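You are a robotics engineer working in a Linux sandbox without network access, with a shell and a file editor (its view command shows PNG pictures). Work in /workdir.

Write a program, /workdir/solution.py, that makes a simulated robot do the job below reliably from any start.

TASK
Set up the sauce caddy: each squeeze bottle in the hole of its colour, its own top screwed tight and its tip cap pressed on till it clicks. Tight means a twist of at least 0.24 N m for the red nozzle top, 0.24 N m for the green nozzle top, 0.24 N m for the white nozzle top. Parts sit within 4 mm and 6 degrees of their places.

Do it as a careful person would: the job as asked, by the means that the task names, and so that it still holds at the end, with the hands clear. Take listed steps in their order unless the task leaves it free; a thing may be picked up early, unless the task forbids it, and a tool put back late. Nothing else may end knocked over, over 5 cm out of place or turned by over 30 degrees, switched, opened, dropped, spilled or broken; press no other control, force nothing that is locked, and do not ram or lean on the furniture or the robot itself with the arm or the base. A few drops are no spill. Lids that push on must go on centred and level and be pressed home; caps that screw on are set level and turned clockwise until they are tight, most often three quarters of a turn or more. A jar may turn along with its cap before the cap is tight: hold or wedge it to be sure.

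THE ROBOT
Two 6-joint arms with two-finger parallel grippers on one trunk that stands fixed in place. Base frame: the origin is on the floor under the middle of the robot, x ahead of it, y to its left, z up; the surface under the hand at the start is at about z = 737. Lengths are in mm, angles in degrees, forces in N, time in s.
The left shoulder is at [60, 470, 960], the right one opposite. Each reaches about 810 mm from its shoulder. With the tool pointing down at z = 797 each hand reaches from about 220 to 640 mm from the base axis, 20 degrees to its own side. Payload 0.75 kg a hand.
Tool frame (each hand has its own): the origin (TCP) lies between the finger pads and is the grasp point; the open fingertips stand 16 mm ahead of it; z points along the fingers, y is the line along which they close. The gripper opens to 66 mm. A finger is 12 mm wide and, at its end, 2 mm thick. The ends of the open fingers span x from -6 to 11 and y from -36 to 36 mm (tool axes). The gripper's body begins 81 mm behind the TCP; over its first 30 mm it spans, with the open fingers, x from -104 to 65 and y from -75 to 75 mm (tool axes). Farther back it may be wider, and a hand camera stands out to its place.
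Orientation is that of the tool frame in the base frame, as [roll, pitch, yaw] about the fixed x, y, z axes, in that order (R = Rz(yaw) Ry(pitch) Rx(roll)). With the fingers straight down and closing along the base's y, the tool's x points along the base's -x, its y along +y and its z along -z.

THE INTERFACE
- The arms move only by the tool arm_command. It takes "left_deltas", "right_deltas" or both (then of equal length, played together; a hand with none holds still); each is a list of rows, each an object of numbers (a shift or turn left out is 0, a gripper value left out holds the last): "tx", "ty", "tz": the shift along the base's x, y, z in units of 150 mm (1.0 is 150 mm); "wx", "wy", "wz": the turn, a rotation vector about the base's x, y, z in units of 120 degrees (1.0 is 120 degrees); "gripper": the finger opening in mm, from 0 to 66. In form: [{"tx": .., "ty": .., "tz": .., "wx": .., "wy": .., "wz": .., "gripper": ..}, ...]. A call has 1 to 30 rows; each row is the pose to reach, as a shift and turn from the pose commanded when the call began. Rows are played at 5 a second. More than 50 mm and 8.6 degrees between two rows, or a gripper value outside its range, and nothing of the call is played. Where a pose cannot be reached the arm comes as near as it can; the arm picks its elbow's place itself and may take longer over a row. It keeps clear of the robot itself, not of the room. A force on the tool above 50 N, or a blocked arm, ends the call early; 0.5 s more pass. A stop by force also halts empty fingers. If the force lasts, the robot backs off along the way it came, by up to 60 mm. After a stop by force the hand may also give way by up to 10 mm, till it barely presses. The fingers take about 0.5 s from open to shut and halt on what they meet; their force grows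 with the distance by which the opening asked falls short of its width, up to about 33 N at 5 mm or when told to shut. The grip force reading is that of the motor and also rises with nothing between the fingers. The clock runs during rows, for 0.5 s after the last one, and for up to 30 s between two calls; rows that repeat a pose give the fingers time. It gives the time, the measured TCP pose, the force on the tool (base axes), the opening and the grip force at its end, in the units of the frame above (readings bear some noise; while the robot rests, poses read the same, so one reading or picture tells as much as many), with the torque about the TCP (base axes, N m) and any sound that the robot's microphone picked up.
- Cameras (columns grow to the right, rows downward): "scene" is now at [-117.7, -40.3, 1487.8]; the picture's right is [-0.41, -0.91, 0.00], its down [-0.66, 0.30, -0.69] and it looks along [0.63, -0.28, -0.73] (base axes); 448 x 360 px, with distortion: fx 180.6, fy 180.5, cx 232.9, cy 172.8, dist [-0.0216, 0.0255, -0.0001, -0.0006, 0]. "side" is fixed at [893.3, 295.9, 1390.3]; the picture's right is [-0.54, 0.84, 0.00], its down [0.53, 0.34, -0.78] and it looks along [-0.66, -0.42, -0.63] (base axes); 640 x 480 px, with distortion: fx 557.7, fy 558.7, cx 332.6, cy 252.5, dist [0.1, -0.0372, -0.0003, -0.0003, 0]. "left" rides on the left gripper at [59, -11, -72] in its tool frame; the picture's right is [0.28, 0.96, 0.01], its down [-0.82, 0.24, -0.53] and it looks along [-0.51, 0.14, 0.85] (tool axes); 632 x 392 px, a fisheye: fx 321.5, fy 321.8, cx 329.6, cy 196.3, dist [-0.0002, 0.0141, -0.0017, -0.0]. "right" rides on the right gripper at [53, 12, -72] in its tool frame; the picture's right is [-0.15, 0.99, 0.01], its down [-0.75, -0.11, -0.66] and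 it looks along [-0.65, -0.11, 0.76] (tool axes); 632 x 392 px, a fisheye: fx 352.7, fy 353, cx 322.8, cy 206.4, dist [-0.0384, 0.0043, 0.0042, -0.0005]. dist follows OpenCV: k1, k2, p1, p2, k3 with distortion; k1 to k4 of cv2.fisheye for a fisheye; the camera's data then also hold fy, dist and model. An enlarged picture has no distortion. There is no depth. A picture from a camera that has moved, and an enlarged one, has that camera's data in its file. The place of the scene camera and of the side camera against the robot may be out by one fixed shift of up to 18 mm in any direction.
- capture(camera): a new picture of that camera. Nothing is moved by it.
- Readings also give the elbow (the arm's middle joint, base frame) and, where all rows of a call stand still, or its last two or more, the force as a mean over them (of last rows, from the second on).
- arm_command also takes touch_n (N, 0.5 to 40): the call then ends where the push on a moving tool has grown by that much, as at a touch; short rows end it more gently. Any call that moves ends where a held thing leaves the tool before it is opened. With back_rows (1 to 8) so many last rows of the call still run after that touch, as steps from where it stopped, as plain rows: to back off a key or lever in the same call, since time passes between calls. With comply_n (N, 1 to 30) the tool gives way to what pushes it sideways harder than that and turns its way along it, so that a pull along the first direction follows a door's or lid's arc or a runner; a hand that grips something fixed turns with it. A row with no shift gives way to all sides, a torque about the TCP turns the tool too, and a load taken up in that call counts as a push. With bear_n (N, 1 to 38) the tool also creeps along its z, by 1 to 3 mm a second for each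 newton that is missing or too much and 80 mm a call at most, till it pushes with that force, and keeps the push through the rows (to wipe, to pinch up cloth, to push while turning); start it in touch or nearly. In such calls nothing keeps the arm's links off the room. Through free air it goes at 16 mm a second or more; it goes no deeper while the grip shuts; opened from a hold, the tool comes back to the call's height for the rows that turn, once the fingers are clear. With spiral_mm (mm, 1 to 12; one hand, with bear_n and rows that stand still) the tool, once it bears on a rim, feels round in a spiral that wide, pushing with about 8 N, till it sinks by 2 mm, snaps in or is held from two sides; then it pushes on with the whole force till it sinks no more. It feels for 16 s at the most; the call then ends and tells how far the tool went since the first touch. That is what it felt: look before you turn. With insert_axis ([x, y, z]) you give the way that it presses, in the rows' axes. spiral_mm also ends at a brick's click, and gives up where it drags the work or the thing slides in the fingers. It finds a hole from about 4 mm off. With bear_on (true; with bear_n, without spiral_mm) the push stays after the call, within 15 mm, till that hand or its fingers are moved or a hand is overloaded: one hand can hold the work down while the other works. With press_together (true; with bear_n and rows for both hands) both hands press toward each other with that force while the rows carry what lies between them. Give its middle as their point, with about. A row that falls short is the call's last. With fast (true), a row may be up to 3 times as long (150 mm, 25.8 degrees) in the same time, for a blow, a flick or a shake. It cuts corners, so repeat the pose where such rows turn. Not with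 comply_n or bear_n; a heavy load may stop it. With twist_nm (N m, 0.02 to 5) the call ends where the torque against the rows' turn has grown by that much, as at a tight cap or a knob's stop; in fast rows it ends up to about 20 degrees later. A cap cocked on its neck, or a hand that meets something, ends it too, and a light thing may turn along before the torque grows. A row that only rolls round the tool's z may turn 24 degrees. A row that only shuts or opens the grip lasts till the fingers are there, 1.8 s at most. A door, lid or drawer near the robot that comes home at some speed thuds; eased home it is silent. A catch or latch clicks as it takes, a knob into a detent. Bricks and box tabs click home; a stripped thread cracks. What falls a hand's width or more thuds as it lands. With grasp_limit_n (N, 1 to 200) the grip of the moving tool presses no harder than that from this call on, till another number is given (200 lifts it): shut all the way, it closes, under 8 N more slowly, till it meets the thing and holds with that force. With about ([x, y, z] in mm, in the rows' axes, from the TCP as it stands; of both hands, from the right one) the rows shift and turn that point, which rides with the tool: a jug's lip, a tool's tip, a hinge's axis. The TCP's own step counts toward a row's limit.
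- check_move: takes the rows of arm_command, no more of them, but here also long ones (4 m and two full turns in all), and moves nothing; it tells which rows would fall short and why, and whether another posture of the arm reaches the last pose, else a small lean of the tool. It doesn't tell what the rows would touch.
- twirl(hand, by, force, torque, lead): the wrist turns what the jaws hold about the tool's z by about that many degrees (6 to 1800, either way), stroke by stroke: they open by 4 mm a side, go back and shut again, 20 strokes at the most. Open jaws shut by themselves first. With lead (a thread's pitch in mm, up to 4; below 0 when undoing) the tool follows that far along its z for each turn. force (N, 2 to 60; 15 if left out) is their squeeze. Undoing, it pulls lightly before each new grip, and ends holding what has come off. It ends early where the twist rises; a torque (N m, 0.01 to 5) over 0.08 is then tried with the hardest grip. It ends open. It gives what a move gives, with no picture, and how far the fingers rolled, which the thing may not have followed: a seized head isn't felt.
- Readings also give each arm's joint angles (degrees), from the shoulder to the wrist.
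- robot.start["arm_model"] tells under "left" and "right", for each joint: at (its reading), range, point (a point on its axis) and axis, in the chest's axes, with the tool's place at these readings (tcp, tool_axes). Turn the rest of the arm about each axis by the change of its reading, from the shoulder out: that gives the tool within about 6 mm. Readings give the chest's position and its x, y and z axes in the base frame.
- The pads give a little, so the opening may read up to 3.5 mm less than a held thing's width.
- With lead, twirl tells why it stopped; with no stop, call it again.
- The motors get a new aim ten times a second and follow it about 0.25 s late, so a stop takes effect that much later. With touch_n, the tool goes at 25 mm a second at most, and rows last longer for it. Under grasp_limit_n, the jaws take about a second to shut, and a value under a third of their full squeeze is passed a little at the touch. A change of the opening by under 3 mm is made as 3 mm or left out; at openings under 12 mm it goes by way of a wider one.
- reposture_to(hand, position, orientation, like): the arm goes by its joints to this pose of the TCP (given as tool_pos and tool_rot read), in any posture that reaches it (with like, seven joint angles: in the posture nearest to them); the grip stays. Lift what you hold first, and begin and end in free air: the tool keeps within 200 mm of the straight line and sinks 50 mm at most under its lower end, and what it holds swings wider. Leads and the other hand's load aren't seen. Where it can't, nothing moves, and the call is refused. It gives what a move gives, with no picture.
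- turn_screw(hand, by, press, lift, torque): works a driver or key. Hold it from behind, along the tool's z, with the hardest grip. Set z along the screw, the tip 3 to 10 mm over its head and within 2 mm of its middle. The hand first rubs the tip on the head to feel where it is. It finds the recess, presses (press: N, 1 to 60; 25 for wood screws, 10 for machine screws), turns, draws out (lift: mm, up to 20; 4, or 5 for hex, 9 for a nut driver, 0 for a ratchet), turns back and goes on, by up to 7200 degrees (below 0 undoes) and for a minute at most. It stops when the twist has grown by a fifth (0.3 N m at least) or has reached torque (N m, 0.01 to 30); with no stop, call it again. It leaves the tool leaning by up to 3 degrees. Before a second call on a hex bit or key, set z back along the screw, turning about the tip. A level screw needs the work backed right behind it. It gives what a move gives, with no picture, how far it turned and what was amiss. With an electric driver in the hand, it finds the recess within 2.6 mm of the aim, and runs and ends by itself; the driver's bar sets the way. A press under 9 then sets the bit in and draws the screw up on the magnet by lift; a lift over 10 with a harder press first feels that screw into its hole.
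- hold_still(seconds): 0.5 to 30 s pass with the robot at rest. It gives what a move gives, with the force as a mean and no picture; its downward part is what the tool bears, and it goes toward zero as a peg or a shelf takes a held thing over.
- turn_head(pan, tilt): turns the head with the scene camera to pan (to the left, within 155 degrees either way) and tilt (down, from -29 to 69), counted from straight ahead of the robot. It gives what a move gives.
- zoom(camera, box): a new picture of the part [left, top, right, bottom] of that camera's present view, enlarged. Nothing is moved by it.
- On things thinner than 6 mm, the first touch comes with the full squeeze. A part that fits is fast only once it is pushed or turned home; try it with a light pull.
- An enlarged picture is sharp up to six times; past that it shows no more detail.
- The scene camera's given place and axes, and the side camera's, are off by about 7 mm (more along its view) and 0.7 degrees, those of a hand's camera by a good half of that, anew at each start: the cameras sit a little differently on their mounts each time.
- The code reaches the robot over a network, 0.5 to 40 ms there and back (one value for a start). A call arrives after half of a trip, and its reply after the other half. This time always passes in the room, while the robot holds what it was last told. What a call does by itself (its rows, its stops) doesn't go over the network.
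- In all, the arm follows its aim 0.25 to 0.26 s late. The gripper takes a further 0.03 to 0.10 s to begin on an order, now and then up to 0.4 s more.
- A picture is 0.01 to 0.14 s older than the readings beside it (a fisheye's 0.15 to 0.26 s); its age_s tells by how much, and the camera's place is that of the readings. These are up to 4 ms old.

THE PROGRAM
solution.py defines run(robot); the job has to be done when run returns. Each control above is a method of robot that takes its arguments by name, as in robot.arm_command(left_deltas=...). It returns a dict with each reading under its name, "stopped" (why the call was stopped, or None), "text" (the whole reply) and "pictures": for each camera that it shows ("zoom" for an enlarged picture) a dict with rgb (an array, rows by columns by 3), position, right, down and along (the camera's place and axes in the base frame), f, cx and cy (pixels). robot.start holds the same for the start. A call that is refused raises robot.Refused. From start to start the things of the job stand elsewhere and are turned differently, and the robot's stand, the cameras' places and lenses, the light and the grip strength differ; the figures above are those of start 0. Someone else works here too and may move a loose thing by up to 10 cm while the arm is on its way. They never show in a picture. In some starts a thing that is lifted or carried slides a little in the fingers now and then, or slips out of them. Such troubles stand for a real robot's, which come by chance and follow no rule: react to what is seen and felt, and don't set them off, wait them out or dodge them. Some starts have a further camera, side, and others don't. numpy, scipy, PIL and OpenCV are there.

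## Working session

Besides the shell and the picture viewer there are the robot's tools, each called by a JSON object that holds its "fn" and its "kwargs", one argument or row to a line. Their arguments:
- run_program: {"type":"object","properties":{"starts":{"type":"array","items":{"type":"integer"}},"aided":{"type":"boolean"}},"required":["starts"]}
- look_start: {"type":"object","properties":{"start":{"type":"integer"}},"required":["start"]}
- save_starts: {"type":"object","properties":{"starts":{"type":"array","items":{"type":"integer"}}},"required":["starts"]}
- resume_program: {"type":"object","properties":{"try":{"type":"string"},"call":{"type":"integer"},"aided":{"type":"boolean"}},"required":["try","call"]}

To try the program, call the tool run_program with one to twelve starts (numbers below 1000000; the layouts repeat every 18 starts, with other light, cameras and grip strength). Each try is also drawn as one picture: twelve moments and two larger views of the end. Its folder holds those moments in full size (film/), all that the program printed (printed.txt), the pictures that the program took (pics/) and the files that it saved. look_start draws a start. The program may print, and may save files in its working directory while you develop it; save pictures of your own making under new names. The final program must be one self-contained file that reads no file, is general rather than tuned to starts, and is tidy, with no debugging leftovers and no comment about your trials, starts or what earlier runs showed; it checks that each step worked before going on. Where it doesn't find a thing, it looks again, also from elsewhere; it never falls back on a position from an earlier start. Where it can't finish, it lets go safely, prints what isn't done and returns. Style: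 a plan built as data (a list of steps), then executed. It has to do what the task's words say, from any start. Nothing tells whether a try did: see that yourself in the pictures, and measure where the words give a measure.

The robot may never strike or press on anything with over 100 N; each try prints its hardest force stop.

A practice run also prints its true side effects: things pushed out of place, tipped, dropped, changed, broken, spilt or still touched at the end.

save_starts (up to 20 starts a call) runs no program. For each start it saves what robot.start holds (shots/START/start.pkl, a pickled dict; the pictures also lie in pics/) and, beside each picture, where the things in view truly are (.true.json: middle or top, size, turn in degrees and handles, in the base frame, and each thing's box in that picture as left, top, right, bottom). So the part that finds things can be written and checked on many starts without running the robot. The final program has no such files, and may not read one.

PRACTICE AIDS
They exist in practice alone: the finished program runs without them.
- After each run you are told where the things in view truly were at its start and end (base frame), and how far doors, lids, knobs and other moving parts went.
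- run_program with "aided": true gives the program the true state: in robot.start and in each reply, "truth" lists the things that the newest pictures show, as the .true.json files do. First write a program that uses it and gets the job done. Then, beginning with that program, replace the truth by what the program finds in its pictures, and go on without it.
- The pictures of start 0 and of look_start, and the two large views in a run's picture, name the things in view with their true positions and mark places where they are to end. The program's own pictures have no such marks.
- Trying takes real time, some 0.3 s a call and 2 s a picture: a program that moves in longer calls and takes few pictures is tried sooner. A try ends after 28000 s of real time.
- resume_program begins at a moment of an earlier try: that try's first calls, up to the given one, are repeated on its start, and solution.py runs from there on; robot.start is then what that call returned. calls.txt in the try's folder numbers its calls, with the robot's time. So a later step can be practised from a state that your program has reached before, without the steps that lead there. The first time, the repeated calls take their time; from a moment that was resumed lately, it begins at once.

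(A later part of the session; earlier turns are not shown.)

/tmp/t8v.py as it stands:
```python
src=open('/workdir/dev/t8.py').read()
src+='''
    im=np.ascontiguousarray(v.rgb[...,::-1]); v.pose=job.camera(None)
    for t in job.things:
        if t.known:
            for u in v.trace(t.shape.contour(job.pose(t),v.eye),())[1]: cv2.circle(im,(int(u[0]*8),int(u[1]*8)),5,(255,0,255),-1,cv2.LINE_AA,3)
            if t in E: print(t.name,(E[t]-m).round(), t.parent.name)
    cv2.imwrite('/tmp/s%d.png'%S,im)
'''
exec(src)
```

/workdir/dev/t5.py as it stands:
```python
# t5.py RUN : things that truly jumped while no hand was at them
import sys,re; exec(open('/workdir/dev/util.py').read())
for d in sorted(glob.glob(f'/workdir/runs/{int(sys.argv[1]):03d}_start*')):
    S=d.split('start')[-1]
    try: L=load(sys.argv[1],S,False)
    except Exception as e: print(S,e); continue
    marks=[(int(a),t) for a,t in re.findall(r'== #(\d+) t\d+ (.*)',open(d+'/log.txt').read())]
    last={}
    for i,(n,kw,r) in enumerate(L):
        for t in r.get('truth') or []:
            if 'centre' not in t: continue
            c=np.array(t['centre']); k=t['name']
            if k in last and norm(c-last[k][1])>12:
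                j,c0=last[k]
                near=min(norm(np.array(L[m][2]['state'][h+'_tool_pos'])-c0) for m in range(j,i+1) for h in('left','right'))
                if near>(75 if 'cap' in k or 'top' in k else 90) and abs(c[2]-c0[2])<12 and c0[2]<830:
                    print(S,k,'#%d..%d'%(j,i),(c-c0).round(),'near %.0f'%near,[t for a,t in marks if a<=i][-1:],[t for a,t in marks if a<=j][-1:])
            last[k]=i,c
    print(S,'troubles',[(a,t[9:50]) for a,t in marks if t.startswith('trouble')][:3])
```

{"fn": "run_program", "kwargs": {
  "starts": [0,2,5,6,7,13,15,16],
  "aided": true
}}

```text
start 0: the program ran to its end; ended at 1461 s after 1044 calls; force stops 0; side effects: none; picture: runs/034_start0/film.png
truly, at the start (base frame, mm): wooden sauce caddy middle [468.0, -115.0, 780.0], turned -99.0 degrees; red squeeze bottle middle [530.0, 109.0, 813.0], turned -104.0 degrees; green squeeze bottle middle [370.0, 162.0, 813.0], turned -96.0 degrees; white squeeze bottle middle [612.0, 82.0, 813.0], turned 138.0 degrees; red nozzle top middle [350.0, -72.0, 770.0], turned -143.0 degrees; red tip cap middle [408.0, -294.0, 754.0], turned 54.0 degrees; green nozzle top middle [391.0, -493.0, 770.0], turned -129.0 degrees; green tip cap middle [321.0, -468.0, 754.0], turned 103.0 degrees; white nozzle top middle [266.0, -218.0, 770.0], turned 95.0 degrees; white tip cap middle [297.0, -342.0, 754.0], turned 141.0 degrees; yellow drying board middle [415.0, -99.0, 742.0], turned -104.0 degrees; sauce caddy leaflet middle [680.0, -240.0, 869.0], turned -104.0 degrees
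truly, at the end (base frame, mm): wooden sauce caddy middle [466.0, -115.0, 780.0], turned -99.0 degrees; red squeeze bottle middle [491.0, -38.0, 821.0], turned -119.0 degrees; green squeeze bottle middle [477.0, -117.0, 821.0], turned -132.0 degrees; white squeeze bottle middle [465.0, -198.0, 821.0], turned 88.0 degrees; red nozzle top middle [491.0, -38.0, 897.0], turned 58.0 degrees; green nozzle top middle [477.0, -117.0, 897.0], turned 105.0 degrees; green tip cap middle [477.0, -117.0, 919.0], turned -155.0 degrees; white nozzle top middle [465.0, -198.0, 897.0], turned -107.0 degrees; white tip cap middle [465.0, -198.0, 919.0], turned -161.0 degrees
#1044 t1461 all three bottles stand in the caddy, closed and capped

start 2: the program ran to its end; ended at 1457 s after 1070 calls; force stops 0; side effects: none; picture: runs/034_start2/film.png
truly, at the start (base frame, mm): wooden sauce caddy middle [522.0, 67.0, 792.0], turned -75.0 degrees; red squeeze bottle middle [306.0, 217.0, 825.0], turned -26.0 degrees; green squeeze bottle middle [317.0, 90.0, 825.0], turned -19.0 degrees; white squeeze bottle middle [512.0, 408.0, 825.0], turned 81.0 degrees; red nozzle top middle [360.0, -93.0, 782.0], turned 86.0 degrees; red tip cap middle [370.0, -283.0, 766.0], turned -129.0 degrees; green nozzle top middle [355.0, -16.0, 782.0], turned 112.0 degrees; green tip cap middle [550.0, -124.0, 766.0], turned 104.0 degrees; white nozzle top middle [567.0, -294.0, 782.0], turned 47.0 degrees; white tip cap middle [578.0, -162.0, 766.0], turned 96.0 degrees; yellow drying board middle [447.0, 93.0, 754.0], turned -87.0 degrees
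truly, at the end (base frame, mm): wooden sauce caddy middle [520.0, 68.0, 792.0], turned -75.0 degrees; red squeeze bottle middle [510.0, 150.0, 833.0], turned -15.0 degrees; green squeeze bottle middle [530.0, 70.0, 833.0], turned 26.0 degrees; white squeeze bottle middle [552.0, -7.0, 833.0], turned -48.0 degrees; red nozzle top middle [510.0, 150.0, 910.0], turned -82.0 degrees; red tip cap middle [510.0, 150.0, 932.0], turned -120.0 degrees; green nozzle top middle [530.0, 70.0, 910.0], turned -53.0 degrees; green tip cap middle [530.0, 70.0, 932.0], turned 159.0 degrees; white nozzle top middle [552.0, -7.0, 910.0], turned -120.0 degrees; white tip cap middle [552.0, -7.0, 932.0], turned -74.0 degrees
#1070 t1457 all three bottles stand in the caddy, closed and capped

start 5: the program ran to its end; ended at 1731 s after 1238 calls; force stops 0; side effects: none; picture: runs/034_start5/film.png
truly, at the start (base frame, mm): wooden sauce caddy middle [537.0, 62.0, 782.0], turned -58.0 degrees; red squeeze bottle middle [509.0, 282.0, 815.0], turned 155.0 degrees; green squeeze bottle middle [312.0, 218.0, 815.0], turned -120.0 degrees; white squeeze bottle middle [368.0, 137.0, 815.0], turned 25.0 degrees; red nozzle top middle [420.0, -152.0, 772.0], turned 1.0 degrees; red tip cap middle [358.0, -44.0, 756.0], turned 167.0 degrees; green nozzle top middle [508.0, -262.0, 772.0], turned -116.0 degrees; green tip cap middle [687.0, -239.0, 756.0], turned -105.0 degrees; white nozzle top middle [407.0, 46.0, 772.0], turned -170.0 degrees; white tip cap middle [672.0, -205.0, 756.0], turned -139.0 degrees; yellow drying board middle [486.0, 52.0, 744.0], turned -77.0 degrees
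truly, at the end (base frame, mm): wooden sauce caddy middle [536.0, 63.0, 782.0], turned -59.0 degrees; red squeeze bottle middle [503.0, 138.0, 823.0], turned 148.0 degrees; green squeeze bottle middle [546.0, 67.0, 823.0], turned -5.0 degrees; white squeeze bottle middle [588.0, -1.0, 823.0], turned -117.0 degrees; red nozzle top middle [503.0, 138.0, 900.0], turned 177.0 degrees; red tip cap middle [503.0, 138.0, 922.0], turned -99.0 degrees; green nozzle top middle [546.0, 67.0, 900.0], turned 121.0 degrees; green tip cap middle [546.0, 67.0, 922.0], turned -72.0 degrees; white nozzle top middle [588.0, -1.0, 900.0], turned -131.0 degrees; white tip cap middle [588.0, -1.0, 922.0], turned 175.0 degrees
#1238 t1731 all three bottles stand in the caddy, closed and capped

start 6: the program ran to its end; ended at 1472 s after 1087 calls; force stops 0; side effects: none; picture: runs/034_start6/film.png
truly, at the start (base frame, mm): wooden sauce caddy middle [485.0, 50.0, 784.0], turned -70.0 degrees; red squeeze bottle middle [299.0, 123.0, 817.0], turned 175.0 degrees; green squeeze bottle middle [342.0, -80.0, 817.0], turned -143.0 degrees; white squeeze bottle middle [274.0, 412.0, 817.0], turned 65.0 degrees; red nozzle top middle [479.0, -282.0, 774.0], turned -71.0 degrees; red tip cap middle [629.0, -244.0, 758.0], turned 51.0 degrees; green nozzle top middle [432.0, -89.0, 774.0], turned 12.0 degrees; green tip cap middle [349.0, -172.0, 758.0], turned -15.0 degrees; white nozzle top middle [592.0, -132.0, 774.0], turned 101.0 degrees; white tip cap middle [426.0, -216.0, 758.0], turned -129.0 degrees; yellow drying board middle [416.0, 52.0, 746.0], turned -75.0 degrees; sauce caddy leaflet middle [701.0, 201.0, 873.0], turned -87.0 degrees
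truly, at the end (base frame, mm): wooden sauce caddy middle [481.0, 53.0, 784.0], turned -70.0 degrees; red squeeze bottle middle [465.0, 132.0, 825.0], turned 97.0 degrees; green squeeze bottle middle [491.0, 55.0, 825.0], turned -141.0 degrees; white squeeze bottle middle [519.0, -19.0, 825.0], turned 43.0 degrees; red nozzle top middle [465.0, 132.0, 901.0], turned 143.0 degrees; red tip cap middle [465.0, 132.0, 923.0], turned -27.0 degrees; green nozzle top middle [491.0, 55.0, 901.0], turned -147.0 degrees; green tip cap middle [491.0, 55.0, 923.0], turned -27.0 degrees; white nozzle top middle [519.0, -19.0, 901.0], turned -76.0 degrees; white tip cap middle [519.0, -19.0, 923.0], turned -132.0 degrees
#441 t592 trouble: the red top is not where it should be
#1087 t1472 all three bottles stand in the caddy, closed and capped

start 7: the program ran to its end; ended at 1678 s after 1175 calls; force stops 0; side effects: none; picture: runs/034_start7/film.png
truly, at the start (base frame, mm): wooden sauce caddy middle [497.0, 43.0, 782.0], turned -80.0 degrees; red squeeze bottle middle [363.0, 416.0, 815.0], turned -75.0 degrees; green squeeze bottle middle [333.0, 11.0, 815.0], turned -134.0 degrees; white squeeze bottle middle [520.0, 305.0, 815.0], turned -142.0 degrees; red nozzle top middle [365.0, -299.0, 773.0], turned -152.0 degrees; red tip cap middle [491.0, -291.0, 756.0], turned 58.0 degrees; green nozzle top middle [316.0, -156.0, 773.0], turned 159.0 degrees; green tip cap middle [347.0, -238.0, 756.0], turned 55.0 degrees; white nozzle top middle [292.0, 110.0, 773.0], turned -8.0 degrees; white tip cap middle [544.0, -191.0, 756.0], turned 102.0 degrees; yellow drying board middle [422.0, 47.0, 744.0], turned -86.0 degrees
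truly, at the end (base frame, mm): wooden sauce caddy middle [497.0, 43.0, 782.0], turned -80.0 degrees; red squeeze bottle middle [494.0, 125.0, 823.0], turned -21.0 degrees; green squeeze bottle middle [507.0, 44.0, 823.0], turned -105.0 degrees; white squeeze bottle middle [521.0, -34.0, 823.0], turned 141.0 degrees; red nozzle top middle [494.0, 125.0, 900.0], turned 80.0 degrees; red tip cap middle [494.0, 125.0, 922.0], turned -27.0 degrees; green nozzle top middle [507.0, 44.0, 900.0], turned 91.0 degrees; green tip cap middle [507.0, 44.0, 922.0], turned -24.0 degrees; white nozzle top middle [521.0, -34.0, 900.0], turned -163.0 degrees; white tip cap middle [521.0, -34.0, 922.0], turned -66.0 degrees
#244 t368 trouble: the green top doesn't go onto the green bottle
#1175 t1678 all three bottles stand in the caddy, closed and capped

start 13: the program ran to its end; ended at 1465 s after 1102 calls; force stops 0; side effects: none; picture: runs/034_start13/film.png
truly, at the start (base frame, mm): wooden sauce caddy middle [557.0, 0.0, 776.0], turned -109.0 degrees; red squeeze bottle middle [646.0, 223.0, 809.0], turned 160.0 degrees; green squeeze bottle middle [356.0, 38.0, 809.0], turned 29.0 degrees; white squeeze bottle middle [401.0, 334.0, 809.0], turned 166.0 degrees; red nozzle top middle [471.0, -223.0, 767.0], turned -167.0 degrees; red tip cap middle [470.0, -304.0, 750.0], turned 33.0 degrees; green nozzle top middle [552.0, -376.0, 767.0], turned 168.0 degrees; white nozzle top middle [366.0, -84.0, 767.0], turned -44.0 degrees; white tip cap middle [513.0, -313.0, 750.0], turned -133.0 degrees; yellow drying board middle [486.0, 15.0, 738.0], turned -98.0 degrees
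truly, at the end (base frame, mm): wooden sauce caddy middle [554.0, 0.0, 776.0], turned -109.0 degrees; red squeeze bottle middle [591.0, 73.0, 817.0], turned 125.0 degrees; green squeeze bottle middle [565.0, -2.0, 817.0], turned 38.0 degrees; white squeeze bottle middle [538.0, -81.0, 817.0], turned 122.0 degrees; red nozzle top middle [591.0, 73.0, 894.0], turned 58.0 degrees; red tip cap middle [591.0, 73.0, 916.0], turned -50.0 degrees; green nozzle top middle [565.0, -2.0, 894.0], turned 70.0 degrees; white nozzle top middle [538.0, -81.0, 894.0], turned 123.0 degrees; white tip cap middle [538.0, -81.0, 916.0], turned -137.0 degrees
#64 t100 trouble: the red cap is not where it should be
#1102 t1465 all three bottles stand in the caddy, closed and capped

start 15: the program ran to its end; ended at 1489 s after 1085 calls; force stops 0; side effects: none; picture: runs/034_start15/film.png
truly, at the start (base frame, mm): wooden sauce caddy middle [512.0, -155.0, 782.0], turned -98.0 degrees; red squeeze bottle middle [480.0, 181.0, 815.0], turned -6.0 degrees; green squeeze bottle middle [575.0, 83.0, 815.0], turned 66.0 degrees; white squeeze bottle middle [372.0, 118.0, 815.0], turned 128.0 degrees; red nozzle top middle [257.0, -399.0, 773.0], turned -101.0 degrees; red tip cap middle [495.0, -424.0, 756.0], turned 32.0 degrees; green nozzle top middle [328.0, -43.0, 773.0], turned 7.0 degrees; green tip cap middle [394.0, -286.0, 756.0], turned -31.0 degrees; white nozzle top middle [334.0, -172.0, 773.0], turned -137.0 degrees; white tip cap middle [243.0, -336.0, 756.0], turned -109.0 degrees; yellow drying board middle [428.0, -117.0, 744.0], turned -102.0 degrees; sauce caddy leaflet middle [691.0, -230.0, 872.0], turned -101.0 degrees
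truly, at the end (base frame, mm): wooden sauce caddy middle [510.0, -156.0, 782.0], turned -99.0 degrees; red squeeze bottle middle [534.0, -77.0, 823.0], turned 61.0 degrees; green squeeze bottle middle [521.0, -157.0, 823.0], turned 20.0 degrees; white squeeze bottle middle [510.0, -238.0, 823.0], turned 69.0 degrees; red nozzle top middle [534.0, -77.0, 900.0], turned 102.0 degrees; red tip cap middle [534.0, -77.0, 922.0], turned -57.0 degrees; green nozzle top middle [521.0, -157.0, 900.0], turned 157.0 degrees; green tip cap middle [521.0, -157.0, 922.0], turned -95.0 degrees; white nozzle top middle [510.0, -238.0, 900.0], turned 16.0 degrees; white tip cap middle [510.0, -238.0, 922.0], turned -165.0 degrees
#1085 t1489 all three bottles stand in the caddy, closed and capped

start 16: the program ran to its end; ended at 1522 s after 1056 calls; force stops 0; side effects: none; picture: runs/034_start16/film.png
truly, at the start (base frame, mm): wooden sauce caddy middle [493.0, 62.0, 779.0], turned -71.0 degrees; red squeeze bottle middle [309.0, 399.0, 812.0], turned 23.0 degrees; green squeeze bottle middle [293.0, 238.0, 812.0], turned 177.0 degrees; white squeeze bottle middle [323.0, 154.0, 812.0], turned 154.0 degrees; red nozzle top middle [528.0, -222.0, 770.0], turned -157.0 degrees; red tip cap middle [315.0, -94.0, 753.0], turned -28.0 degrees; green nozzle top middle [328.0, 59.0, 770.0], turned -70.0 degrees; green tip cap middle [581.0, -290.0, 753.0], turned 167.0 degrees; white nozzle top middle [552.0, -145.0, 770.0], turned -144.0 degrees; white tip cap middle [624.0, -195.0, 743.0], turned -148.0 degrees; yellow drying board middle [434.0, 76.0, 741.0], turned -86.0 degrees
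truly, at the end (base frame, mm): wooden sauce caddy middle [491.0, 66.0, 779.0], turned -70.0 degrees; red squeeze bottle middle [474.0, 146.0, 820.0], turned 130.0 degrees; green squeeze bottle middle [501.0, 70.0, 820.0], turned -136.0 degrees; white squeeze bottle middle [470.0, 450.0, 812.0], turned -172.0 degrees; red nozzle top middle [474.0, 146.0, 897.0], turned 72.0 degrees; red tip cap middle [474.0, 146.0, 919.0], turned -94.0 degrees; green nozzle top middle [501.0, 70.0, 897.0], turned -173.0 degrees; green tip cap middle [501.0, 70.0, 919.0], turned -126.0 degrees; white nozzle top middle [552.0, -145.0, 770.0], turned -144.0 degrees; white tip cap middle [624.0, -195.0, 743.0], turned -148.0 degrees
#130 t194 trouble: the red top is not where it should be
#145 t203 trouble: the white cap is not where it should be
#920 t1282 trouble: the white cap is not where it should be
#965 t1359 trouble: the white cap is not where it should be
#1011 t1441 trouble: the white cap is not where it should be
#1056 t1521 trouble: the white cap is not where it should be
gave up
```

```bash
cd /workdir && cp -r dev/src dev/src_034 && cat dev/lg.sh && grep -n "white cap\|trouble" runs/034_start16/log.txt | head -60
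```

```text
#!/bin/bash
# lg.sh RUN START [from] [to] [a]: the log between call numbers; a = with fits
f=$(ls -d /workdir/runs/$(printf %03d $1)_start$2)/log.txt
awk -v a=${3:-0} -v b=${4:-99999} '{ if (match($0,/#[0-9]+/)) n=substr($0,RSTART+1,RLENGTH-1)+0; if (n>=a && n<=b) print }' $f | grep -v "checkpoint\|stops so far" | if [ "$5" = a ]; then cat; else grep -v "  watch \|settle\|travel\|^        err\| ok 0\.\|push F\|roll [0-9] \|roll 12 "; fi | sed 's/  */ /g; s/\[ /[/g' | cut -c1-${W:-170}
23:    v010 #10 scene white cap ok 0.53 n112 s3.6 moved [ -0.8   0.1   0.3   7.2 -15.6  -6.1] d1064 0.1s
24:  #10 t9 seek -> white cap 0.23 ('face of the board', array([ 621., -203.,  746.]), 'err [-3.5 -7.8  2.5] tilt 90/179.8')
68:    v028 #80 scene white cap FAIL 0.47 n114 s-1.0 moved [  0.1  -0.    0.6  10.6  -5.3 -30.7] d1061 0.2s
69:  #80 t112 seek -> white cap 0.23 False
101:== #130 t194 trouble: the red top is not where it should be
109:== #145 t203 trouble: the white cap is not where it should be
112:  #161 t210 seek -> white cap 0.22 False
136:    v049 #191 scene white cap ok 0.56 n84 s0.4 moved [-0.4  0.3  0.5 -1.7  3.4  1.2] d1046 0.2s
137:  #191 t240 seek -> white cap 0.22 ('face of the board', array([614., -85., 746.]), 'err [-10.3 109.7   2.7] tilt 90/90.0')
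667:    v177 #920 right white cap FAIL 0.19 n104 s-1.0 moved [-0.6  1.   1.3  1.2  0.1  1. ] d251 0.2s
668:    v178 #920 right white cap FAIL 0.19 n104 s-1.0 moved [-0.1 -0.1  0.2 -0.3 -0.  -0.1] d255 0.2s
669:== #920 t1282 trouble: the white cap is not where it should be
670:  #928 t1285 seek -> white cap 0.22 False
678:  #941 t1303 seek -> white cap 0.23 False
683:    v184 #945 right white cap FAIL 0.00 n0 s-1.0 moved [0. 0. 0. 0. 0. 0.] d904 0.0s
684:  #945 t1314 seek -> white cap 0.28 ('face of the board', array([542., 544., 746.]), 'err [-82.3 738.9   2.8] tilt 90/90.0')
687:    v185 #949 right white cap ok 0.67 n43 s0.1 moved [ 0.2  0.1 -0.2  0.7  1.  -1.1] d561 0.2s
688:  #949 t1324 seek -> white cap 0.28 ('face of the board', array([588., 261., 746.]), 'err [-35.7 455.8   3.5] tilt 90/90.9')
693:  #956 t1340 seek -> white cap 0.17 False
696:    v186 #960 left white cap FAIL 0.04 n16 s-1.0 moved [-0.7 -1.9 -0.8  0.1  0.   0.1] d411 0.1s
697:  #960 t1349 seek -> white cap 0.35 ('face of the board', array([544., 518., 746.]), 'err [-80.1 712.6   2.9] tilt 90/90.0')
702:    v187 #965 left white cap FAIL 0.21 n104 s-1.0 moved [-2.5  1.1  3.9 -0.8  0.4 -0.4] d264 0.2s
703:    v188 #965 left white cap FAIL 0.22 n122 s-1.0 moved [-0.8  0.3 -0.3 -0.2  0.1  0.3] d264 0.2s
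704:== #965 t1359 trouble: the white cap is not where it should be
705:  #973 t1363 seek -> white cap 0.22 False
713:  #986 t1377 seek -> white cap 0.22 False
718:    v194 #991 right white cap FAIL 0.00 n0 s-1.0 moved [0. 0. 0. 0. 0. 0.] d787 0.0s
719:  #991 t1390 seek -> white cap 0.25 ('face of the board', array([592., 364., 746.]), 'err [-31.5 558.8   3.4] tilt 90/90.0')
722:    v195 #995 right white cap ok 0.52 n104 s0.4 moved [-1.9 -0.4  2.2 -3.  -0.5 -0.3] d395 0.2s
723:  #995 t1401 seek -> white cap 0.26 ('face of the board', array([607., -60., 747.]), 'err [-16.9 134.6   4.2] tilt 90/87.8')
728:  #1002 t1419 seek -> white cap 0.15 False
731:    v196 #1006 left white cap FAIL 0.07 n21 s-1.0 moved [-1.2 -3.6 -2.7  1.   0.4 -0. ] d420 0.1s
732:  #1006 t1429 seek -> white cap 0.30 ('face of the board', array([551., 523., 746.]), 'err [-73.2 717.7   2.9] tilt 90/90.0')
737:    v197 #1011 left white cap FAIL 0.40 n122 s-1.0 moved [ 0.8  0.6 -3.5  6.5  0.6 -0. ] d212 0.2s
738:    v198 #1011 left white cap FAIL 0.36 n122 s-1.0 moved [ 2.8  0.2 -0.7 -0.6 -0.  -0.5] d213 0.2s
739:== #1011 t1441 trouble: the white cap is not where it should be
740:  #1019 t1444 seek -> white cap 0.23 False
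748:  #1032 t1460 seek -> white cap 0.22 False
753:    v204 #1036 right white cap FAIL 0.00 n0 s-1.0 moved [0. 0. 0. 0. 0. 0.] d894 0.0s
754:  #1036 t1472 seek -> white cap 0.32 ('face of the board', array([540., 536., 747.]), 'err [-84.3 731.2   4.4] tilt 90/0.0')
757:  #1040 t1482 seek -> white cap 0.27 False
762:  #1047 t1498 seek -> white cap 0.11 False
765:  #1051 t1508 seek -> white cap 0.14 False
770:    v205 #1056 left white cap FAIL 0.03 n98 s-1.0 moved [-0.7  0.7 -0.1  0.   0.  -0. ] d213 0.2s
771:    v206 #1056 left white cap FAIL 0.04 n98 s-1.0 moved [-1.1 -0.4  0.6 -0.7  1.6 -0. ] d212 0.2s
772:== #1056 t1521 trouble: the white cap is not where it should be
```

```bash
cd /workdir && python3 dev/t5.py 34
```

```text
0 troubles []
13 troubles [(64, 'the red cap is not where it should be')]
15 troubles []
16 red nozzle top #104..105 [-53.  81.   0.] near 117 ['stand the green bottle at a work place'] ['stand the green bottle at a work place']
16 troubles [(130, 'the red top is not where it should be'), (145, 'the white cap is not where it should be'), (920, 'the white cap is not where it should be')]
2 troubles []
5 troubles []
6 red nozzle top #436..437 [ 47. -23.   0.] near 97 ['prepare the red top and cap'] ['prepare the red top and cap']
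6 troubles [(441, 'the red top is not where it should be')]
7 troubles [(244, "the green top doesn't go onto the green b")]
```

```bash
cd /workdir && ls runs/034_start16 | tr '\n' ' ' | cut -c1-600; echo; ls runs/034_*/w*.jpg; dev/lg.sh 34 16 0 200 a | grep -v "^ v0.*ok\|err" | cut -c1-150 | head -70
```

```text
calls.txt ck_10.txt ck_1006.txt ck_103.txt ck_1032.txt ck_1051.txt ck_191.txt ck_288.txt ck_304.txt ck_339.txt ck_441.txt ck_474.txt ck_496.txt ck_543.txt ck_553.txt ck_583.txt ck_600.txt ck_647.txt ck_752.txt ck_798.txt ck_80.txt ck_821.txt ck_906.txt ck_941.txt ck_960.txt ck_986.txt film film.png fits.pkl log.pkl log.txt pics printed.txt solution.py v001.jpg v002.jpg v003.jpg v004.jpg v005.jpg v006.jpg v007.jpg v008.jpg v009.jpg v010.jpg v011.jpg v012.jpg v013.jpg v014.jpg v015.jpg v016.jpg v017.jpg v018.jpg v019.jpg v020.jpg v021.jpg v022.jpg v023.jpg v024.jpg v025.jpg v026.jpg v027.jpg v02

runs/034_start13/w0018_rc.jpg
runs/034_start13/w0026_rc.jpg
runs/034_start13/w0033_rc.jpg
runs/034_start13/w0040_rc.jpg
runs/034_start13/w0057_rc.jpg
runs/034_start13/w0064_rc.jpg
runs/034_start13/w0111_rc.jpg
runs/034_start16/w0018_wc.jpg
runs/034_start16/w0028_wc.jpg
runs/034_start16/w0035_wc.jpg
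runs/034_start16/w0042_wc.jpg
runs/034_start16/w0072_wc.jpg
runs/034_start16/w0087_wc.jpg
runs/034_start16/w0095_wc.jpg
runs/034_start16/w0102_wc.jpg
runs/034_start16/w0130_rt.jpg
runs/034_start16/w0130_wc.jpg
runs/034_start16/w0145_wc.jpg
runs/034_start16/w0153_rt.jpg
runs/034_start16/w0191_rt.jpg
runs/034_start2/w0169_gt.jpg
runs/034_start5/w0721_rc.jpg
runs/034_start6/w0441_rt.jpg
runs/034_start6/w0464_rt.jpg
runs/034_start7/w0071_wb.jpg
runs/034_start7/w0283_wb.jpg
 #1 t4 travel -> left [-9. -21. 97. -0. 103. 1.]
 watch 0 0.0s
 #2 t8 travel -> right [9. -21. 97. 0. 103. -1.]
 watch 0 0.0s
== #10 t9 learn how the arms truly stand
 #13 t50 travel -> left [-57. 10. 112. 63. 24. 101.]
 watch 5 1.7s cc:84/84 rb:75/69 gb:73/72 wb:70/63 rt:78/78 gt:75/80 wt:68/71 rc:61/60 gc:76/80 wc:37/52
 #23 t61 travel -> left [-31. 12. 100. -29. 50. -18.]
 watch 5 1.8s cc:82/84 rb:73/69 gb:70/72 wb:61/63 rt:79/78 gt:78/80 wt:68/71 rc:60/60 gc:75/80 wc:37/52
 #30 t68 travel -> left [-52. 13. 96. 26. 51. 23.]
 watch 5 1.8s cc:83/84 rb:74/69 gb:73/72 wb:69/63 rt:79/78 gt:62/80 wt:69/71 rc:60/60 gc:76/80 wc:37/52
 #36 t68 calibrate -> left [-1.1 0.07 -0.38 3.31 -0.66 -0.94]
 #37 t75 travel -> left [-9. -21. 97. -0. 103. 1.]
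 watch 5 1.5s cc:83/84 rb:75/69 gb:73/72 wb:64/63 rt:78/78 gt:77/80 wt:68/71 rc:61/60 gc:76/80 wc:37/52
 #44 t84 travel -> right [43. 21. 94. 46. 24. 122.]
 watch 5 1.1s cc:83/84 rb:75/69 gb:74/72 wb:64/63 rt:- gt:78/80 wt:- rc:61/60 gc:- wc:-
 #53 t95 travel -> right [63. 25. 86. -40. 47. -10.]
 watch 5 1.1s cc:83/84 rb:75/69 gb:74/72 wb:65/63 rt:- gt:78/80 wt:- rc:50/60 gc:- wc:-
 #60 t102 travel -> right [41. 29. 73. 24. 58. 26.]
 watch 5 1.8s cc:83/84 rb:75/69 gb:73/72 wb:64/63 rt:81/78 gt:78/80 wt:73/71 rc:61/60 gc:75/80 wc:-
 #66 t102 calibrate -> right [-0.96 -0.15 -0.17 2.59 -0.17 0.13]
 #67 t109 travel -> right [9. -21. 97. 0. 103. -1.]
 watch 5 1.6s cc:83/84 rb:75/69 gb:73/72 wb:63/63 rt:78/78 gt:78/80 wt:68/71 rc:61/60 gc:76/80 wc:37/52
 v028 #80 scene white cap FAIL 0.47 n114 s-1.0 moved [0.1 -0. 0.6 10.6 -5.3 -30.7] d1061 0.2s
 #80 t112 seek -> white cap 0.23 False
== #80 t112 prepare the green top and cap
 #82 t128 travel -> left [-55. 19. 86. -0. 75. 2.]
 watch 5 1.8s cc:- rb:74/71 gb:73/73 wb:70/62 rt:78/78 gt:77/78 wt:69/71 rc:61/60 gc:76/75 wc:37/52
 #88 t128 inspect -> green top [330. 62. 772.] ax [-0. -0. 1.]
 #90 t136 travel -> left [-9. -21. 97. -0. 103. 1.]
 watch 5 1.7s cc:83/83 rb:75/71 gb:73/73 wb:64/62 rt:77/78 gt:78/78 wt:68/71 rc:60/60 gc:76/75 wc:37/52
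 #97 t146 travel -> right [18. 43. 64. 0. 73. -1.]
 watch 5 1.8s cc:83/83 rb:74/71 gb:73/73 wb:64/62 rt:78/78 gt:78/78 wt:68/71 rc:61/60 gc:76/75 wc:38/52
 #103 t146 inspect -> green cap [582. -290. 756.] ax [0.97 -0.22 0.01]
== #103 t146 stand the green bottle at a work place
 #103 t146 shift red cap
 #105 t174 travel -> right [55. 25. 96. 0. 59. -1.]
 watch 5 1.2s cc:82/83 rb:75/71 gb:73/73 wb:64/62 rt:- gt:77/78 wt:- rc:60/60 gc:- wc:-
 #111 t174 inspect -> red cap [319. -92. 755.] ax [-0.87 0.48 -0.01]
 #111 t174 take red cap right c33 q[56. 38. 93. -0. 49. -94.] tilt 0
 #113 t182 travel -> right [56. 33. 93. -0. 54. -94.]
 watch 5 1.0s cc:83/83 rb:75/71 gb:74/73 wb:64/62 rt:- gt:77/78 wt:- rc:- gc:- wc:-
 settle right (1.0, 1.2, 1.5) [0.1 0.1 -2.7] -> [-0.2 0.1 1. -0.4 0.1 0.1] in 1 miss 0.9
 #123 t188 take -> width 13.0
 #125 t190 check_hold -> red cap slid 2.2 mid [4.6 0. 9.4] ax [-1. 0.02 -0.02] w13.0
 #126 t194 travel -> right [27. 25. 110. -1. 44. -92.]
 watch 4 1.5s cc:83/83 rb:75/71 gb:73/73 wb:65/62 rt:8/78 gt:77/78 wt:69/71 gc:- wc:38/52
== #130 t194 trouble: the red top is not where it should be
 #139 t196 check_hold -> red cap slid 1.6 mid [4.5 0. 9.5] ax [-1. 0. -0.] w13.0
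 #141 t203 travel -> right [30. 18. 124. -0. 38. -93.]
 watch 4 1.5s cc:83/83 rb:74/71 gb:74/73 wb:64/62 rt:77/77 gt:77/78 wt:69/71 gc:75/75 wc:36/52
== #145 t203 trouble: the white cap is not where it should be
 #161 t210 seek -> white cap 0.22 False
 #162 t210 check_hold -> red cap slid 0.1 mid [4.5 0. 9.6] ax [-1. -0. -0.] w13.0
 #164 t220 travel -> right [26. 25. 110. -0. 44. -93.]
 watch 4 1.3s cc:83/83 rb:75/71 gb:74/73 wb:64/62 rt:76/76 gt:77/78 wt:70/71 gc:-
 settle right (4, 2, 1.5) [-2.2 0.3 -2.5] -> [1.1 -0.1 1.7 -0.2 -0.1 -0.2] in 2 miss 0.9
 #172 t228 let_go red cap at [-19.4 -307.5 6.1] lean 89.6 q[27. 29. 111. -2. 40. -93.]
 #179 t238 travel -> right [9. -21. 97. 0. 103. -1.]
 watch 4 1.5s cc:83/83 rb:75/71 gb:74/73 wb:64/62 rt:76/76 gt:78/78 wt:69/71 rc:59/60 gc:76/75
== #191 t240 stand the green bottle at a work place
 #191 t240 shift white bottle
 #191 t240 take white bottle left c4 q[-43. 45. 70. -14. 102. -22.] tilt 40
 #193 t278 travel -> left [-42. 48. 54. -15. 115. -24.]
 watch 4 1.5s cc:80/83 rb:- gb:72/73 wb:67/61 rt:76/77 gt:77/78 wt:69/70 rc:58/58 gc:75/76 wc:56/55
 settle left (1.0, 1.2, 1.5) [-5. 1.4 -6.3] -> [0.6 -1.2 0.7 0.5 0.7 -0.4] in 6 miss 1.5
```

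```bash
cd /workdir && S=16 python3 /tmp/t8v.py 0 | tail -3; cat dev/off.py
```

```text
red cap [ 1. -2.  1.] face of the board
green cap [ 0. -0.  0.] face of the board
white cap [-5.  5.  2.] face of the board
"""exec'd: off(RUN,START,n) -> job from the checkpoint before call n with a robot that replays from the first turn_head at/after n"""
import sys,os,glob,pickle,re
os.makedirs('/tmp/off',exist_ok=True); os.chdir('/tmp/off'); [os.remove(f) for f in glob.glob('*')]
__name__='solution'; exec(compile(open('/workdir/solution.py').read(),'solution.py','exec')); print=_print
def rawlog(d):
    out=[]
    with open(d+'/log.pkl','rb') as f:
        while True:
            try: out.append(pickle.load(f))
            except EOFError: return out
def off(run,start,n):
    global CK
    d=glob.glob(f'/workdir/runs/{run:03d}_start{start}')[0]; L=rawlog(d); i=[k for k in range(len(L)) if L[k][0]=='turn_head' and k>=n][0] if n>=0 else [k for k in range(len(L)) if L[k][0]=='turn_head'][-1]
    c=max(k for k in (int(re.findall(r'ck_(\d+)',f)[0]) for f in glob.glob(d+'/ck_*')) if k<=i); exec(open(d+f'/ck_{c}.txt').read(),globals())
    def dec(r): return dict(r,pictures={k:dict(p,rgb=cv2.imdecode(p['rgb'],1)[...,::-1].copy()) for k,p in r.get('pictures',{}).items()})
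    class R:
        Refused=KeyError; start=dec(L[0][2]); k=i-1
        def __getattr__(s,name):
            def f(**kw):
                s.k=i if name=='turn_head' else s.k+1; assert L[s.k][0]==name; return dec(L[s.k][2])
            return f
    job,=restore(R()); JOB[:]=[job]
    for t in job.things: t.__dict__.setdefault('clarity',0); t.__dict__.setdefault('losses',0)
    return job,i,c
def tail():
    s=open('log.txt').read(); os.remove('log.txt'); return s
```

View /tmp/s16.png

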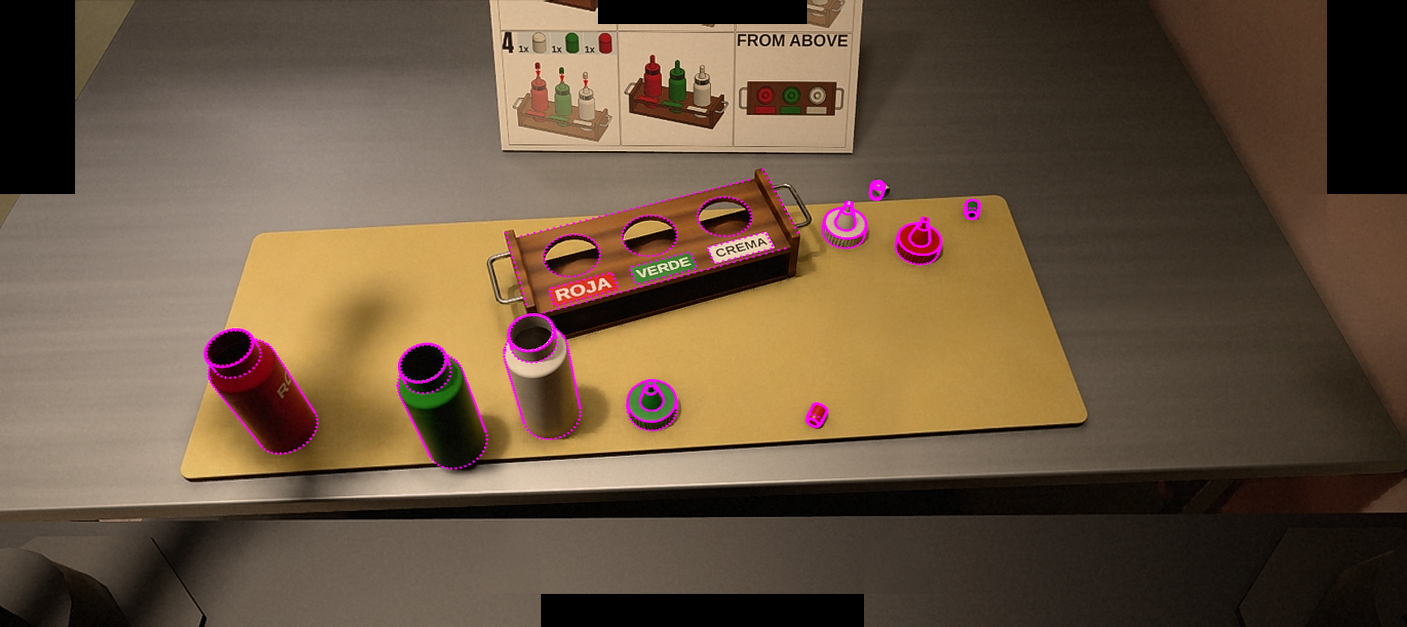

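```bash
cd /workdir && grep -n "red cap" runs/034_start13/log.txt | head -12 | cut -c1-170; grep -o "rc:[0-9/-]*" runs/034_start13/log.txt | head -20 | tr '\n' ' '; echo; dev/lg.sh 34 7 120 300 a | grep -v "watch\|travel" | cut -c1-160 | head -90
```

```text
19:    v008 #10 scene red cap ok 0.74 n122 s4.5 moved [ 1.  -0.5 -1.3  9.3 -9.6  0.8] d979 0.2s
20:  #10 t10 seek -> red cap 0.68 ('face of the board', array([ 460., -305.,  753.]), 'err [-9.8 -0.5  3.3] tilt 90/89.5')
54:== #64 t100 trouble: the red cap is not where it should be
55:    v018 #72 scene red cap ok 0.74 n104 s0.7 moved [-0.6  0.2  0.7 -3.7  0.7  0.3] d982 0.2s
56:  #72 t102 seek -> red cap 0.70 ('face of the board', array([ 465., -306.,  750.]), 'err [-4.9 -1.8  0.2] tilt 90/90.0')
66:    v026 #88 scene red cap ok 0.69 n122 s4.5 moved [  1.1  -0.6  -1.4   9.6 -10.    0.1] d985 0.2s
67:  #88 t117 seek -> red cap 0.62 ('face of the board', array([ 467., -305.,  750.]), 'err [-3.3 -0.8  0.2] tilt 90/89.6')
95:    v040 #126 scene red cap ok 0.59 n120 s1.7 moved [-1.3 -0.3  0.3  2.5 -1.6 -4.4] d983 0.1s
364:    v104 #503 right red cap ok 0.70 n104 s0.5 moved [-0.2 -0.1  0.7 -0.2  0.2  0. ] d168 0.2s
365:  #503 t644 inspect -> red cap [ 468. -304.  749.] ax [-0.82 -0.57  0.  ]
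463:== #681 t877 set the red cap on
465:  #681 t877 take red cap right c44 q[ 20.  30. 111.   9.  24. -22.] tilt 15
rc:54/74 rc:55/74 rc:53/74 rc:53/74 rc:55/74 rc:54/74 rc:49/74 rc:59/73 rc:54/68 rc:55/68 rc:49/68 rc:55/68 rc:56/58 rc:51/58 rc:54/58 rc:57/58 rc:50/58 rc:51/58 rc:52/58 rc:- 
 v031 #132 left green bottle ok 0.79 n164 s1.2 moved [0.2 0. -2. -0.1 0.1 -0.2] d150 0.5s
 err [3.6 -2.9 2.5] tilt 0/0.5
 settle left (1.0, 1.2, 1.5) [2.6 -0.4 -2.2] -> [-0.3 0.1 -0.1 0.4 -1.1 0.4] in 3 miss 0.9
 #138 t223 take -> width 52.3
 v032 #140 left green bottle ok 0.74 n104 s0.3 moved [-0.1 0.4 -0.5 0.2 0. -2.2] d93 0.4s
 err [3.6 -3. 1.8] tilt 0/0.8
 #140 t225 check_hold -> green bottle slid 1.0 mid [20.9 0.1 25.1] ax [-0.63 -0.01 -0.78] w52.3
 v033 #145 left green bottle ok 0.76 n105 s0.1 moved [-0. -0. 0. -0. 0.2 -0.5] d93 0.4s
 err [3.9 -2.1 1.7] tilt 1/0.3
 #145 t227 check_hold -> green bottle slid 0.3 mid [20.9 0.1 25. ] ax [-0.63 -0.01 -0.78] w52.3
 settle left (4, 2, 1.5) [0.4 -1.2 -0.9] -> [0.4 -1.2 -0.9 -0.3 -0.1 -0. ] in 0 miss 0.6
 #147 t232 let_go green bottle at [-124.3 -36.4 -0.1] lean 0.2 q[-73. 35. 89. 50. 37. -77.]
 v034 #149 left green bottle ok 0.78 n109 s0.3 moved [-0. 0.2 0.3 -0.4 -0.2 0. ] d93 0.4s
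 err [3.6 -2.3 2.3] tilt 0/0.4
 v035 #151 left green bottle ok 0.82 n162 s0.4 moved [-0.7 0.5 -0.4 -0.1 0.1 0.2] d151 0.5s
 err [3.3 -2. 2.1] tilt 0/0.1
== #151 t235 hold the green bottle
 #151 t235 take green bottle left c6 q[-44. 51. 92. 76. -68. -37.] tilt 81
 v036 #160 left green bottle ok 0.89 n92 s1.5 moved [1.1 1.6 -2.6 0.5 -0.3 -0.1] d124 0.4s
 err [3.3 -0.7 1.3] tilt 0/0.0
 settle left (1.0, 1.2, 1.5) [-0.2 -2.1 0.5] -> [-0.3 -0.5 -0. 0.3 -0.1 -0.1] in 1 miss 0.5
 #164 t260 take -> width 52.6
 v037 #165 left green bottle ok 0.84 n92 s0.8 moved [1.4 0.1 -0.8 -0.2 -0. -0.9] d77 0.4s
 err [3.6 -0.6 -0.3] tilt 0/0.2
 #165 t260 check_hold -> green bottle slid 1.8 mid [16.3 -0.2 7.1] ax [-0.99 -0. -0.15] w52.6
== #165 t260 set the green top on
 #165 t260 take green top right c28 q[50. 31. 106. -0. 43. -10.] tilt 0
 v038 #171 right green top ok 0.70 n202 s1.3 moved [-0.1 0.1 1.6 0. 0. -3.6] d127 0.4s
 err [5. -0.1 2.3] tilt 0/0.1
 settle right (1.0, 1.2, 1.5) [-0.1 -0.7 -5.1] -> [0.4 -0.7 -0.7 -0.1 0.1 0. ] in 4 miss 1.0
 #178 t281 take -> width 44.5
 v039 #180 right green top ok 0.64 n174 s0.6 moved [-0.6 0.1 -1. -0. -0.2 0. ] d83 0.4s
 err [5. -1. 0.9] tilt 0/0.2
 #180 t282 check_hold -> green top slid 1.3 mid [2.6 0. -3.9] ax [0. 0. -1.] w44.5
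 v040 #185 right green top ok 0.64 n175 s0.7 moved [-0.3 -0.4 0. 0.8 -0.8 0. ] d82 0.6s
 err [4.3 -1.7 2.1] tilt 0/0.9
 #185 t288 check_hold -> green top slid 1.1 mid [3. 0.2 -3.9] ax [0.02 0.01 -1. ] w44.5
 v041 #187 right green top ok 0.64 n173 s0.5 moved [0. -0. 0.3 -0.6 0.5 2.9] d82 0.5s
 err [4.5 -1.3 2.2] tilt 1/1.3
 #187 t291 check_hold -> green top slid 1.2 mid [3. 0.1 -4.2] ax [0.01 0.01 -1. ] w44.5
 v042 #188 right green bottle ok 0.77 n85 s0.5 moved [0.7 0.2 0.1 0.2 -0.2 0. ] d170 0.5s
 err [4.2 -0.4 -0. ] tilt 0/0.2
 settle right (0.8, 1.5, 1.5) [2. 0.4 -5. ] -> [-0.3 -0.4 1. 0.4 -0.6 0.2] in 5 miss 1.0
 #194 t300 trace short by [-1. -1.3 -8.3 -0.6 0.3 0.2] F [3.9, 7.5, 16.0] 
 v043 #195 right green top ok 0.64 n171 s1.2 moved [0.1 0.6 -0. -2.3 0.4 2. ] d82 0.5s
 err [4.1 -1.6 1.2] tilt 2/1.6
 #195 t300 check_hold -> green top slid 2.6 mid [2.5 0.2 -4.1] ax [-0.03 0.01 -1. ] w44.5
 #195 t300 sits_on -> False green top [-1.2 0.2 132.9] lean 1.6 (<129.0)
 v044 #197 right green top ok 0.65 n172 s0.2 moved [0. -0. 0.1 -0.2 0.3 3. ] d82 0.6s
 err [3.8 -0.7 1.8] tilt 1/0.8
 #197 t302 check_hold -> green top slid 0.4 mid [2.5 0.2 -4.2] ax [-0.03 0.01 -1. ] w44.5
 v045 #198 right green bottle ok 0.72 n73 s3.4 moved [-1. -0.5 1.2 -0.4 2. 4. ] d164 0.5s
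 err [3.9 -0.4 1.2] tilt 0/1.4
 settle right (0.8, 1.5, 1.5) [2.5 0.7 -0.5] -> [0.2 -0.9 -0.5 -1.4 0.4 0.1] in 7 miss 1.5
 #206 t316 trace short by [-1.2 0.2 -8.2 -0.3 0.8 -0.1] F [-1.0, -4.0, 13.9] 
 v046 #207 right green top ok 0.66 n171 s0.2 moved [0.1 0.1 -0. -0.3 0.1 2.8] d82 0.6s
 err [4.1 -1.1 1.4] tilt 1/0.7
 #207 t316 check_hold -> green top slid 0.4 mid [2.4 0.2 -4.2] ax [-0.04 0.01 -1. ] w44.5
 #207 t316 sits_on -> False green top [-0.3 1.3 132.8] lean 0.7 (<129.0)
 v047 #209 right green top ok 0.66 n172 s0.1 moved [0.1 0.1 -0.1 -0.1 0. 0. ] d82 0.6s
 err [4.6 -0.7 2. ] tilt 2/1.7
 #209 t318 check_hold -> green top slid 0.2 mid [2.3 0.1 -4.2] ax [-0.04 0.01 -1. ] w44.5
 v048 #210 right green bottle ok 0.74 n87 s2.9 moved [0.9 0.7 -0.8 0.3 -1.5 21.5] d166 0.4s
 err [4.2 -0.1 1. ] tilt 0/0.2
 settle right (0.8, 1.5, 1.5) [-0.4 1.3 -1.1] -> [0.1 -0.9 1.1 0.6 -0.2 -0.1] in 7 miss 1.4
 #218 t333 trace short by [-0.8 -2.5 -8.4 -0.8 0.4 -0.2] F [3.7, 3.4, 22.3] 
 v049 #219 right green top ok 0.67 n171 s0.8 moved [0. 0.2 0.1 -1.6 0.3 -0. ] d83 0.5s
 err [4. -1.2 1.5] tilt 1/1.0
 #219 t333 check_hold -> green top slid 2.0 mid [2.1 0.2 -4.3] ax [-0.07 0.01 -1. ] w44.5
 #219 t333 sits_on -> False green top [-1.8 -0.6 132.9] lean 0.8 (<129.0)
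 v050 #221 right green top ok 0.65 n169 s0.4 moved [0.1 0.2 0. -0.7 0.2 2.5] d83 0.5s
 err [3.6 -1.2 2. ] tilt 1/1.5
 #221 t335 check_hold -> green top slid 0.8 mid [1.9 0.2 -4.3] ax [-0.08 0.01 -1. ] w44.5
 v051 #222 right green bottle ok 0.68 n83 s3.0 moved [-0.8 -0.7 0.9 -0.4 1.7 1.1] d161 0.4s
 err [4. -0.8 0.2] tilt 0/1.4
 settle right (0.8, 1.5, 1.5) [2. 0.3 1.3] -> [-0.5 -0.1 -2.6 -0.6 0.2 0. ] in 10 miss 1.9
 #233 t355 trace short by [-2.8 -2.1 -8.4 -0.8 0.8 -0.1] F [-5.3, -9.6, 13.2] 
 v052 #234 right green top ok 0.69 n171 s0.8 moved [0.1 0.4 0. -1.4 0.4 0.2] d83 0.6s
 err [4. -0.7 1.6] tilt 1/1.4
 #234 t355 check_hold -> green top slid 1.6 mid [1.5 0.2 -4.3] ax [-0.11 0.02 -0.99] w44.5
 #234 t355 sits_on -> False green top [-2.3 1.1 133. ] lean 0.7 (<129.0)
 v053 #236 right green top ok 0.69 n171 s0.1 moved [0. 0.1 -0. -0.1 0.1 2.8] d83 0.5s
 err [4.4 -1.1 1. ] tilt 2/1.9
 #236 t356 check_hold -> green top slid 0.2 mid [1.5 0.2 -4.2] ax [-0.11 0.02 -0.99] w44.5
 v054 #237 right green bottle ok 0.67 n79 s2.6 moved [-0.8 -1.2 0. -0.9 1.3 -0.5] d159 0.5s
 err [3.8 -1.6 1.4] tilt 0/2.6
 settle right (0.8, 1.5, 1.5) [1.4 -0.2 2.1] -> [0.1 0.6 1.2 -0.3 0.2 0.2] in 5 miss 1.1
 #243 t368 trace short by [-0.4 0.4 -8. -0.5 0.1 0.1] F [6.8, 9.4, 8.7] 
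 v055 #244 right green top ok 0.70 n171 s0.5 moved [-0.2 -0.1 -0. 0.2 -0.8 0. ] d83 0.5s
 err [5.4 -1.4 1.1] tilt 2/1.6
```

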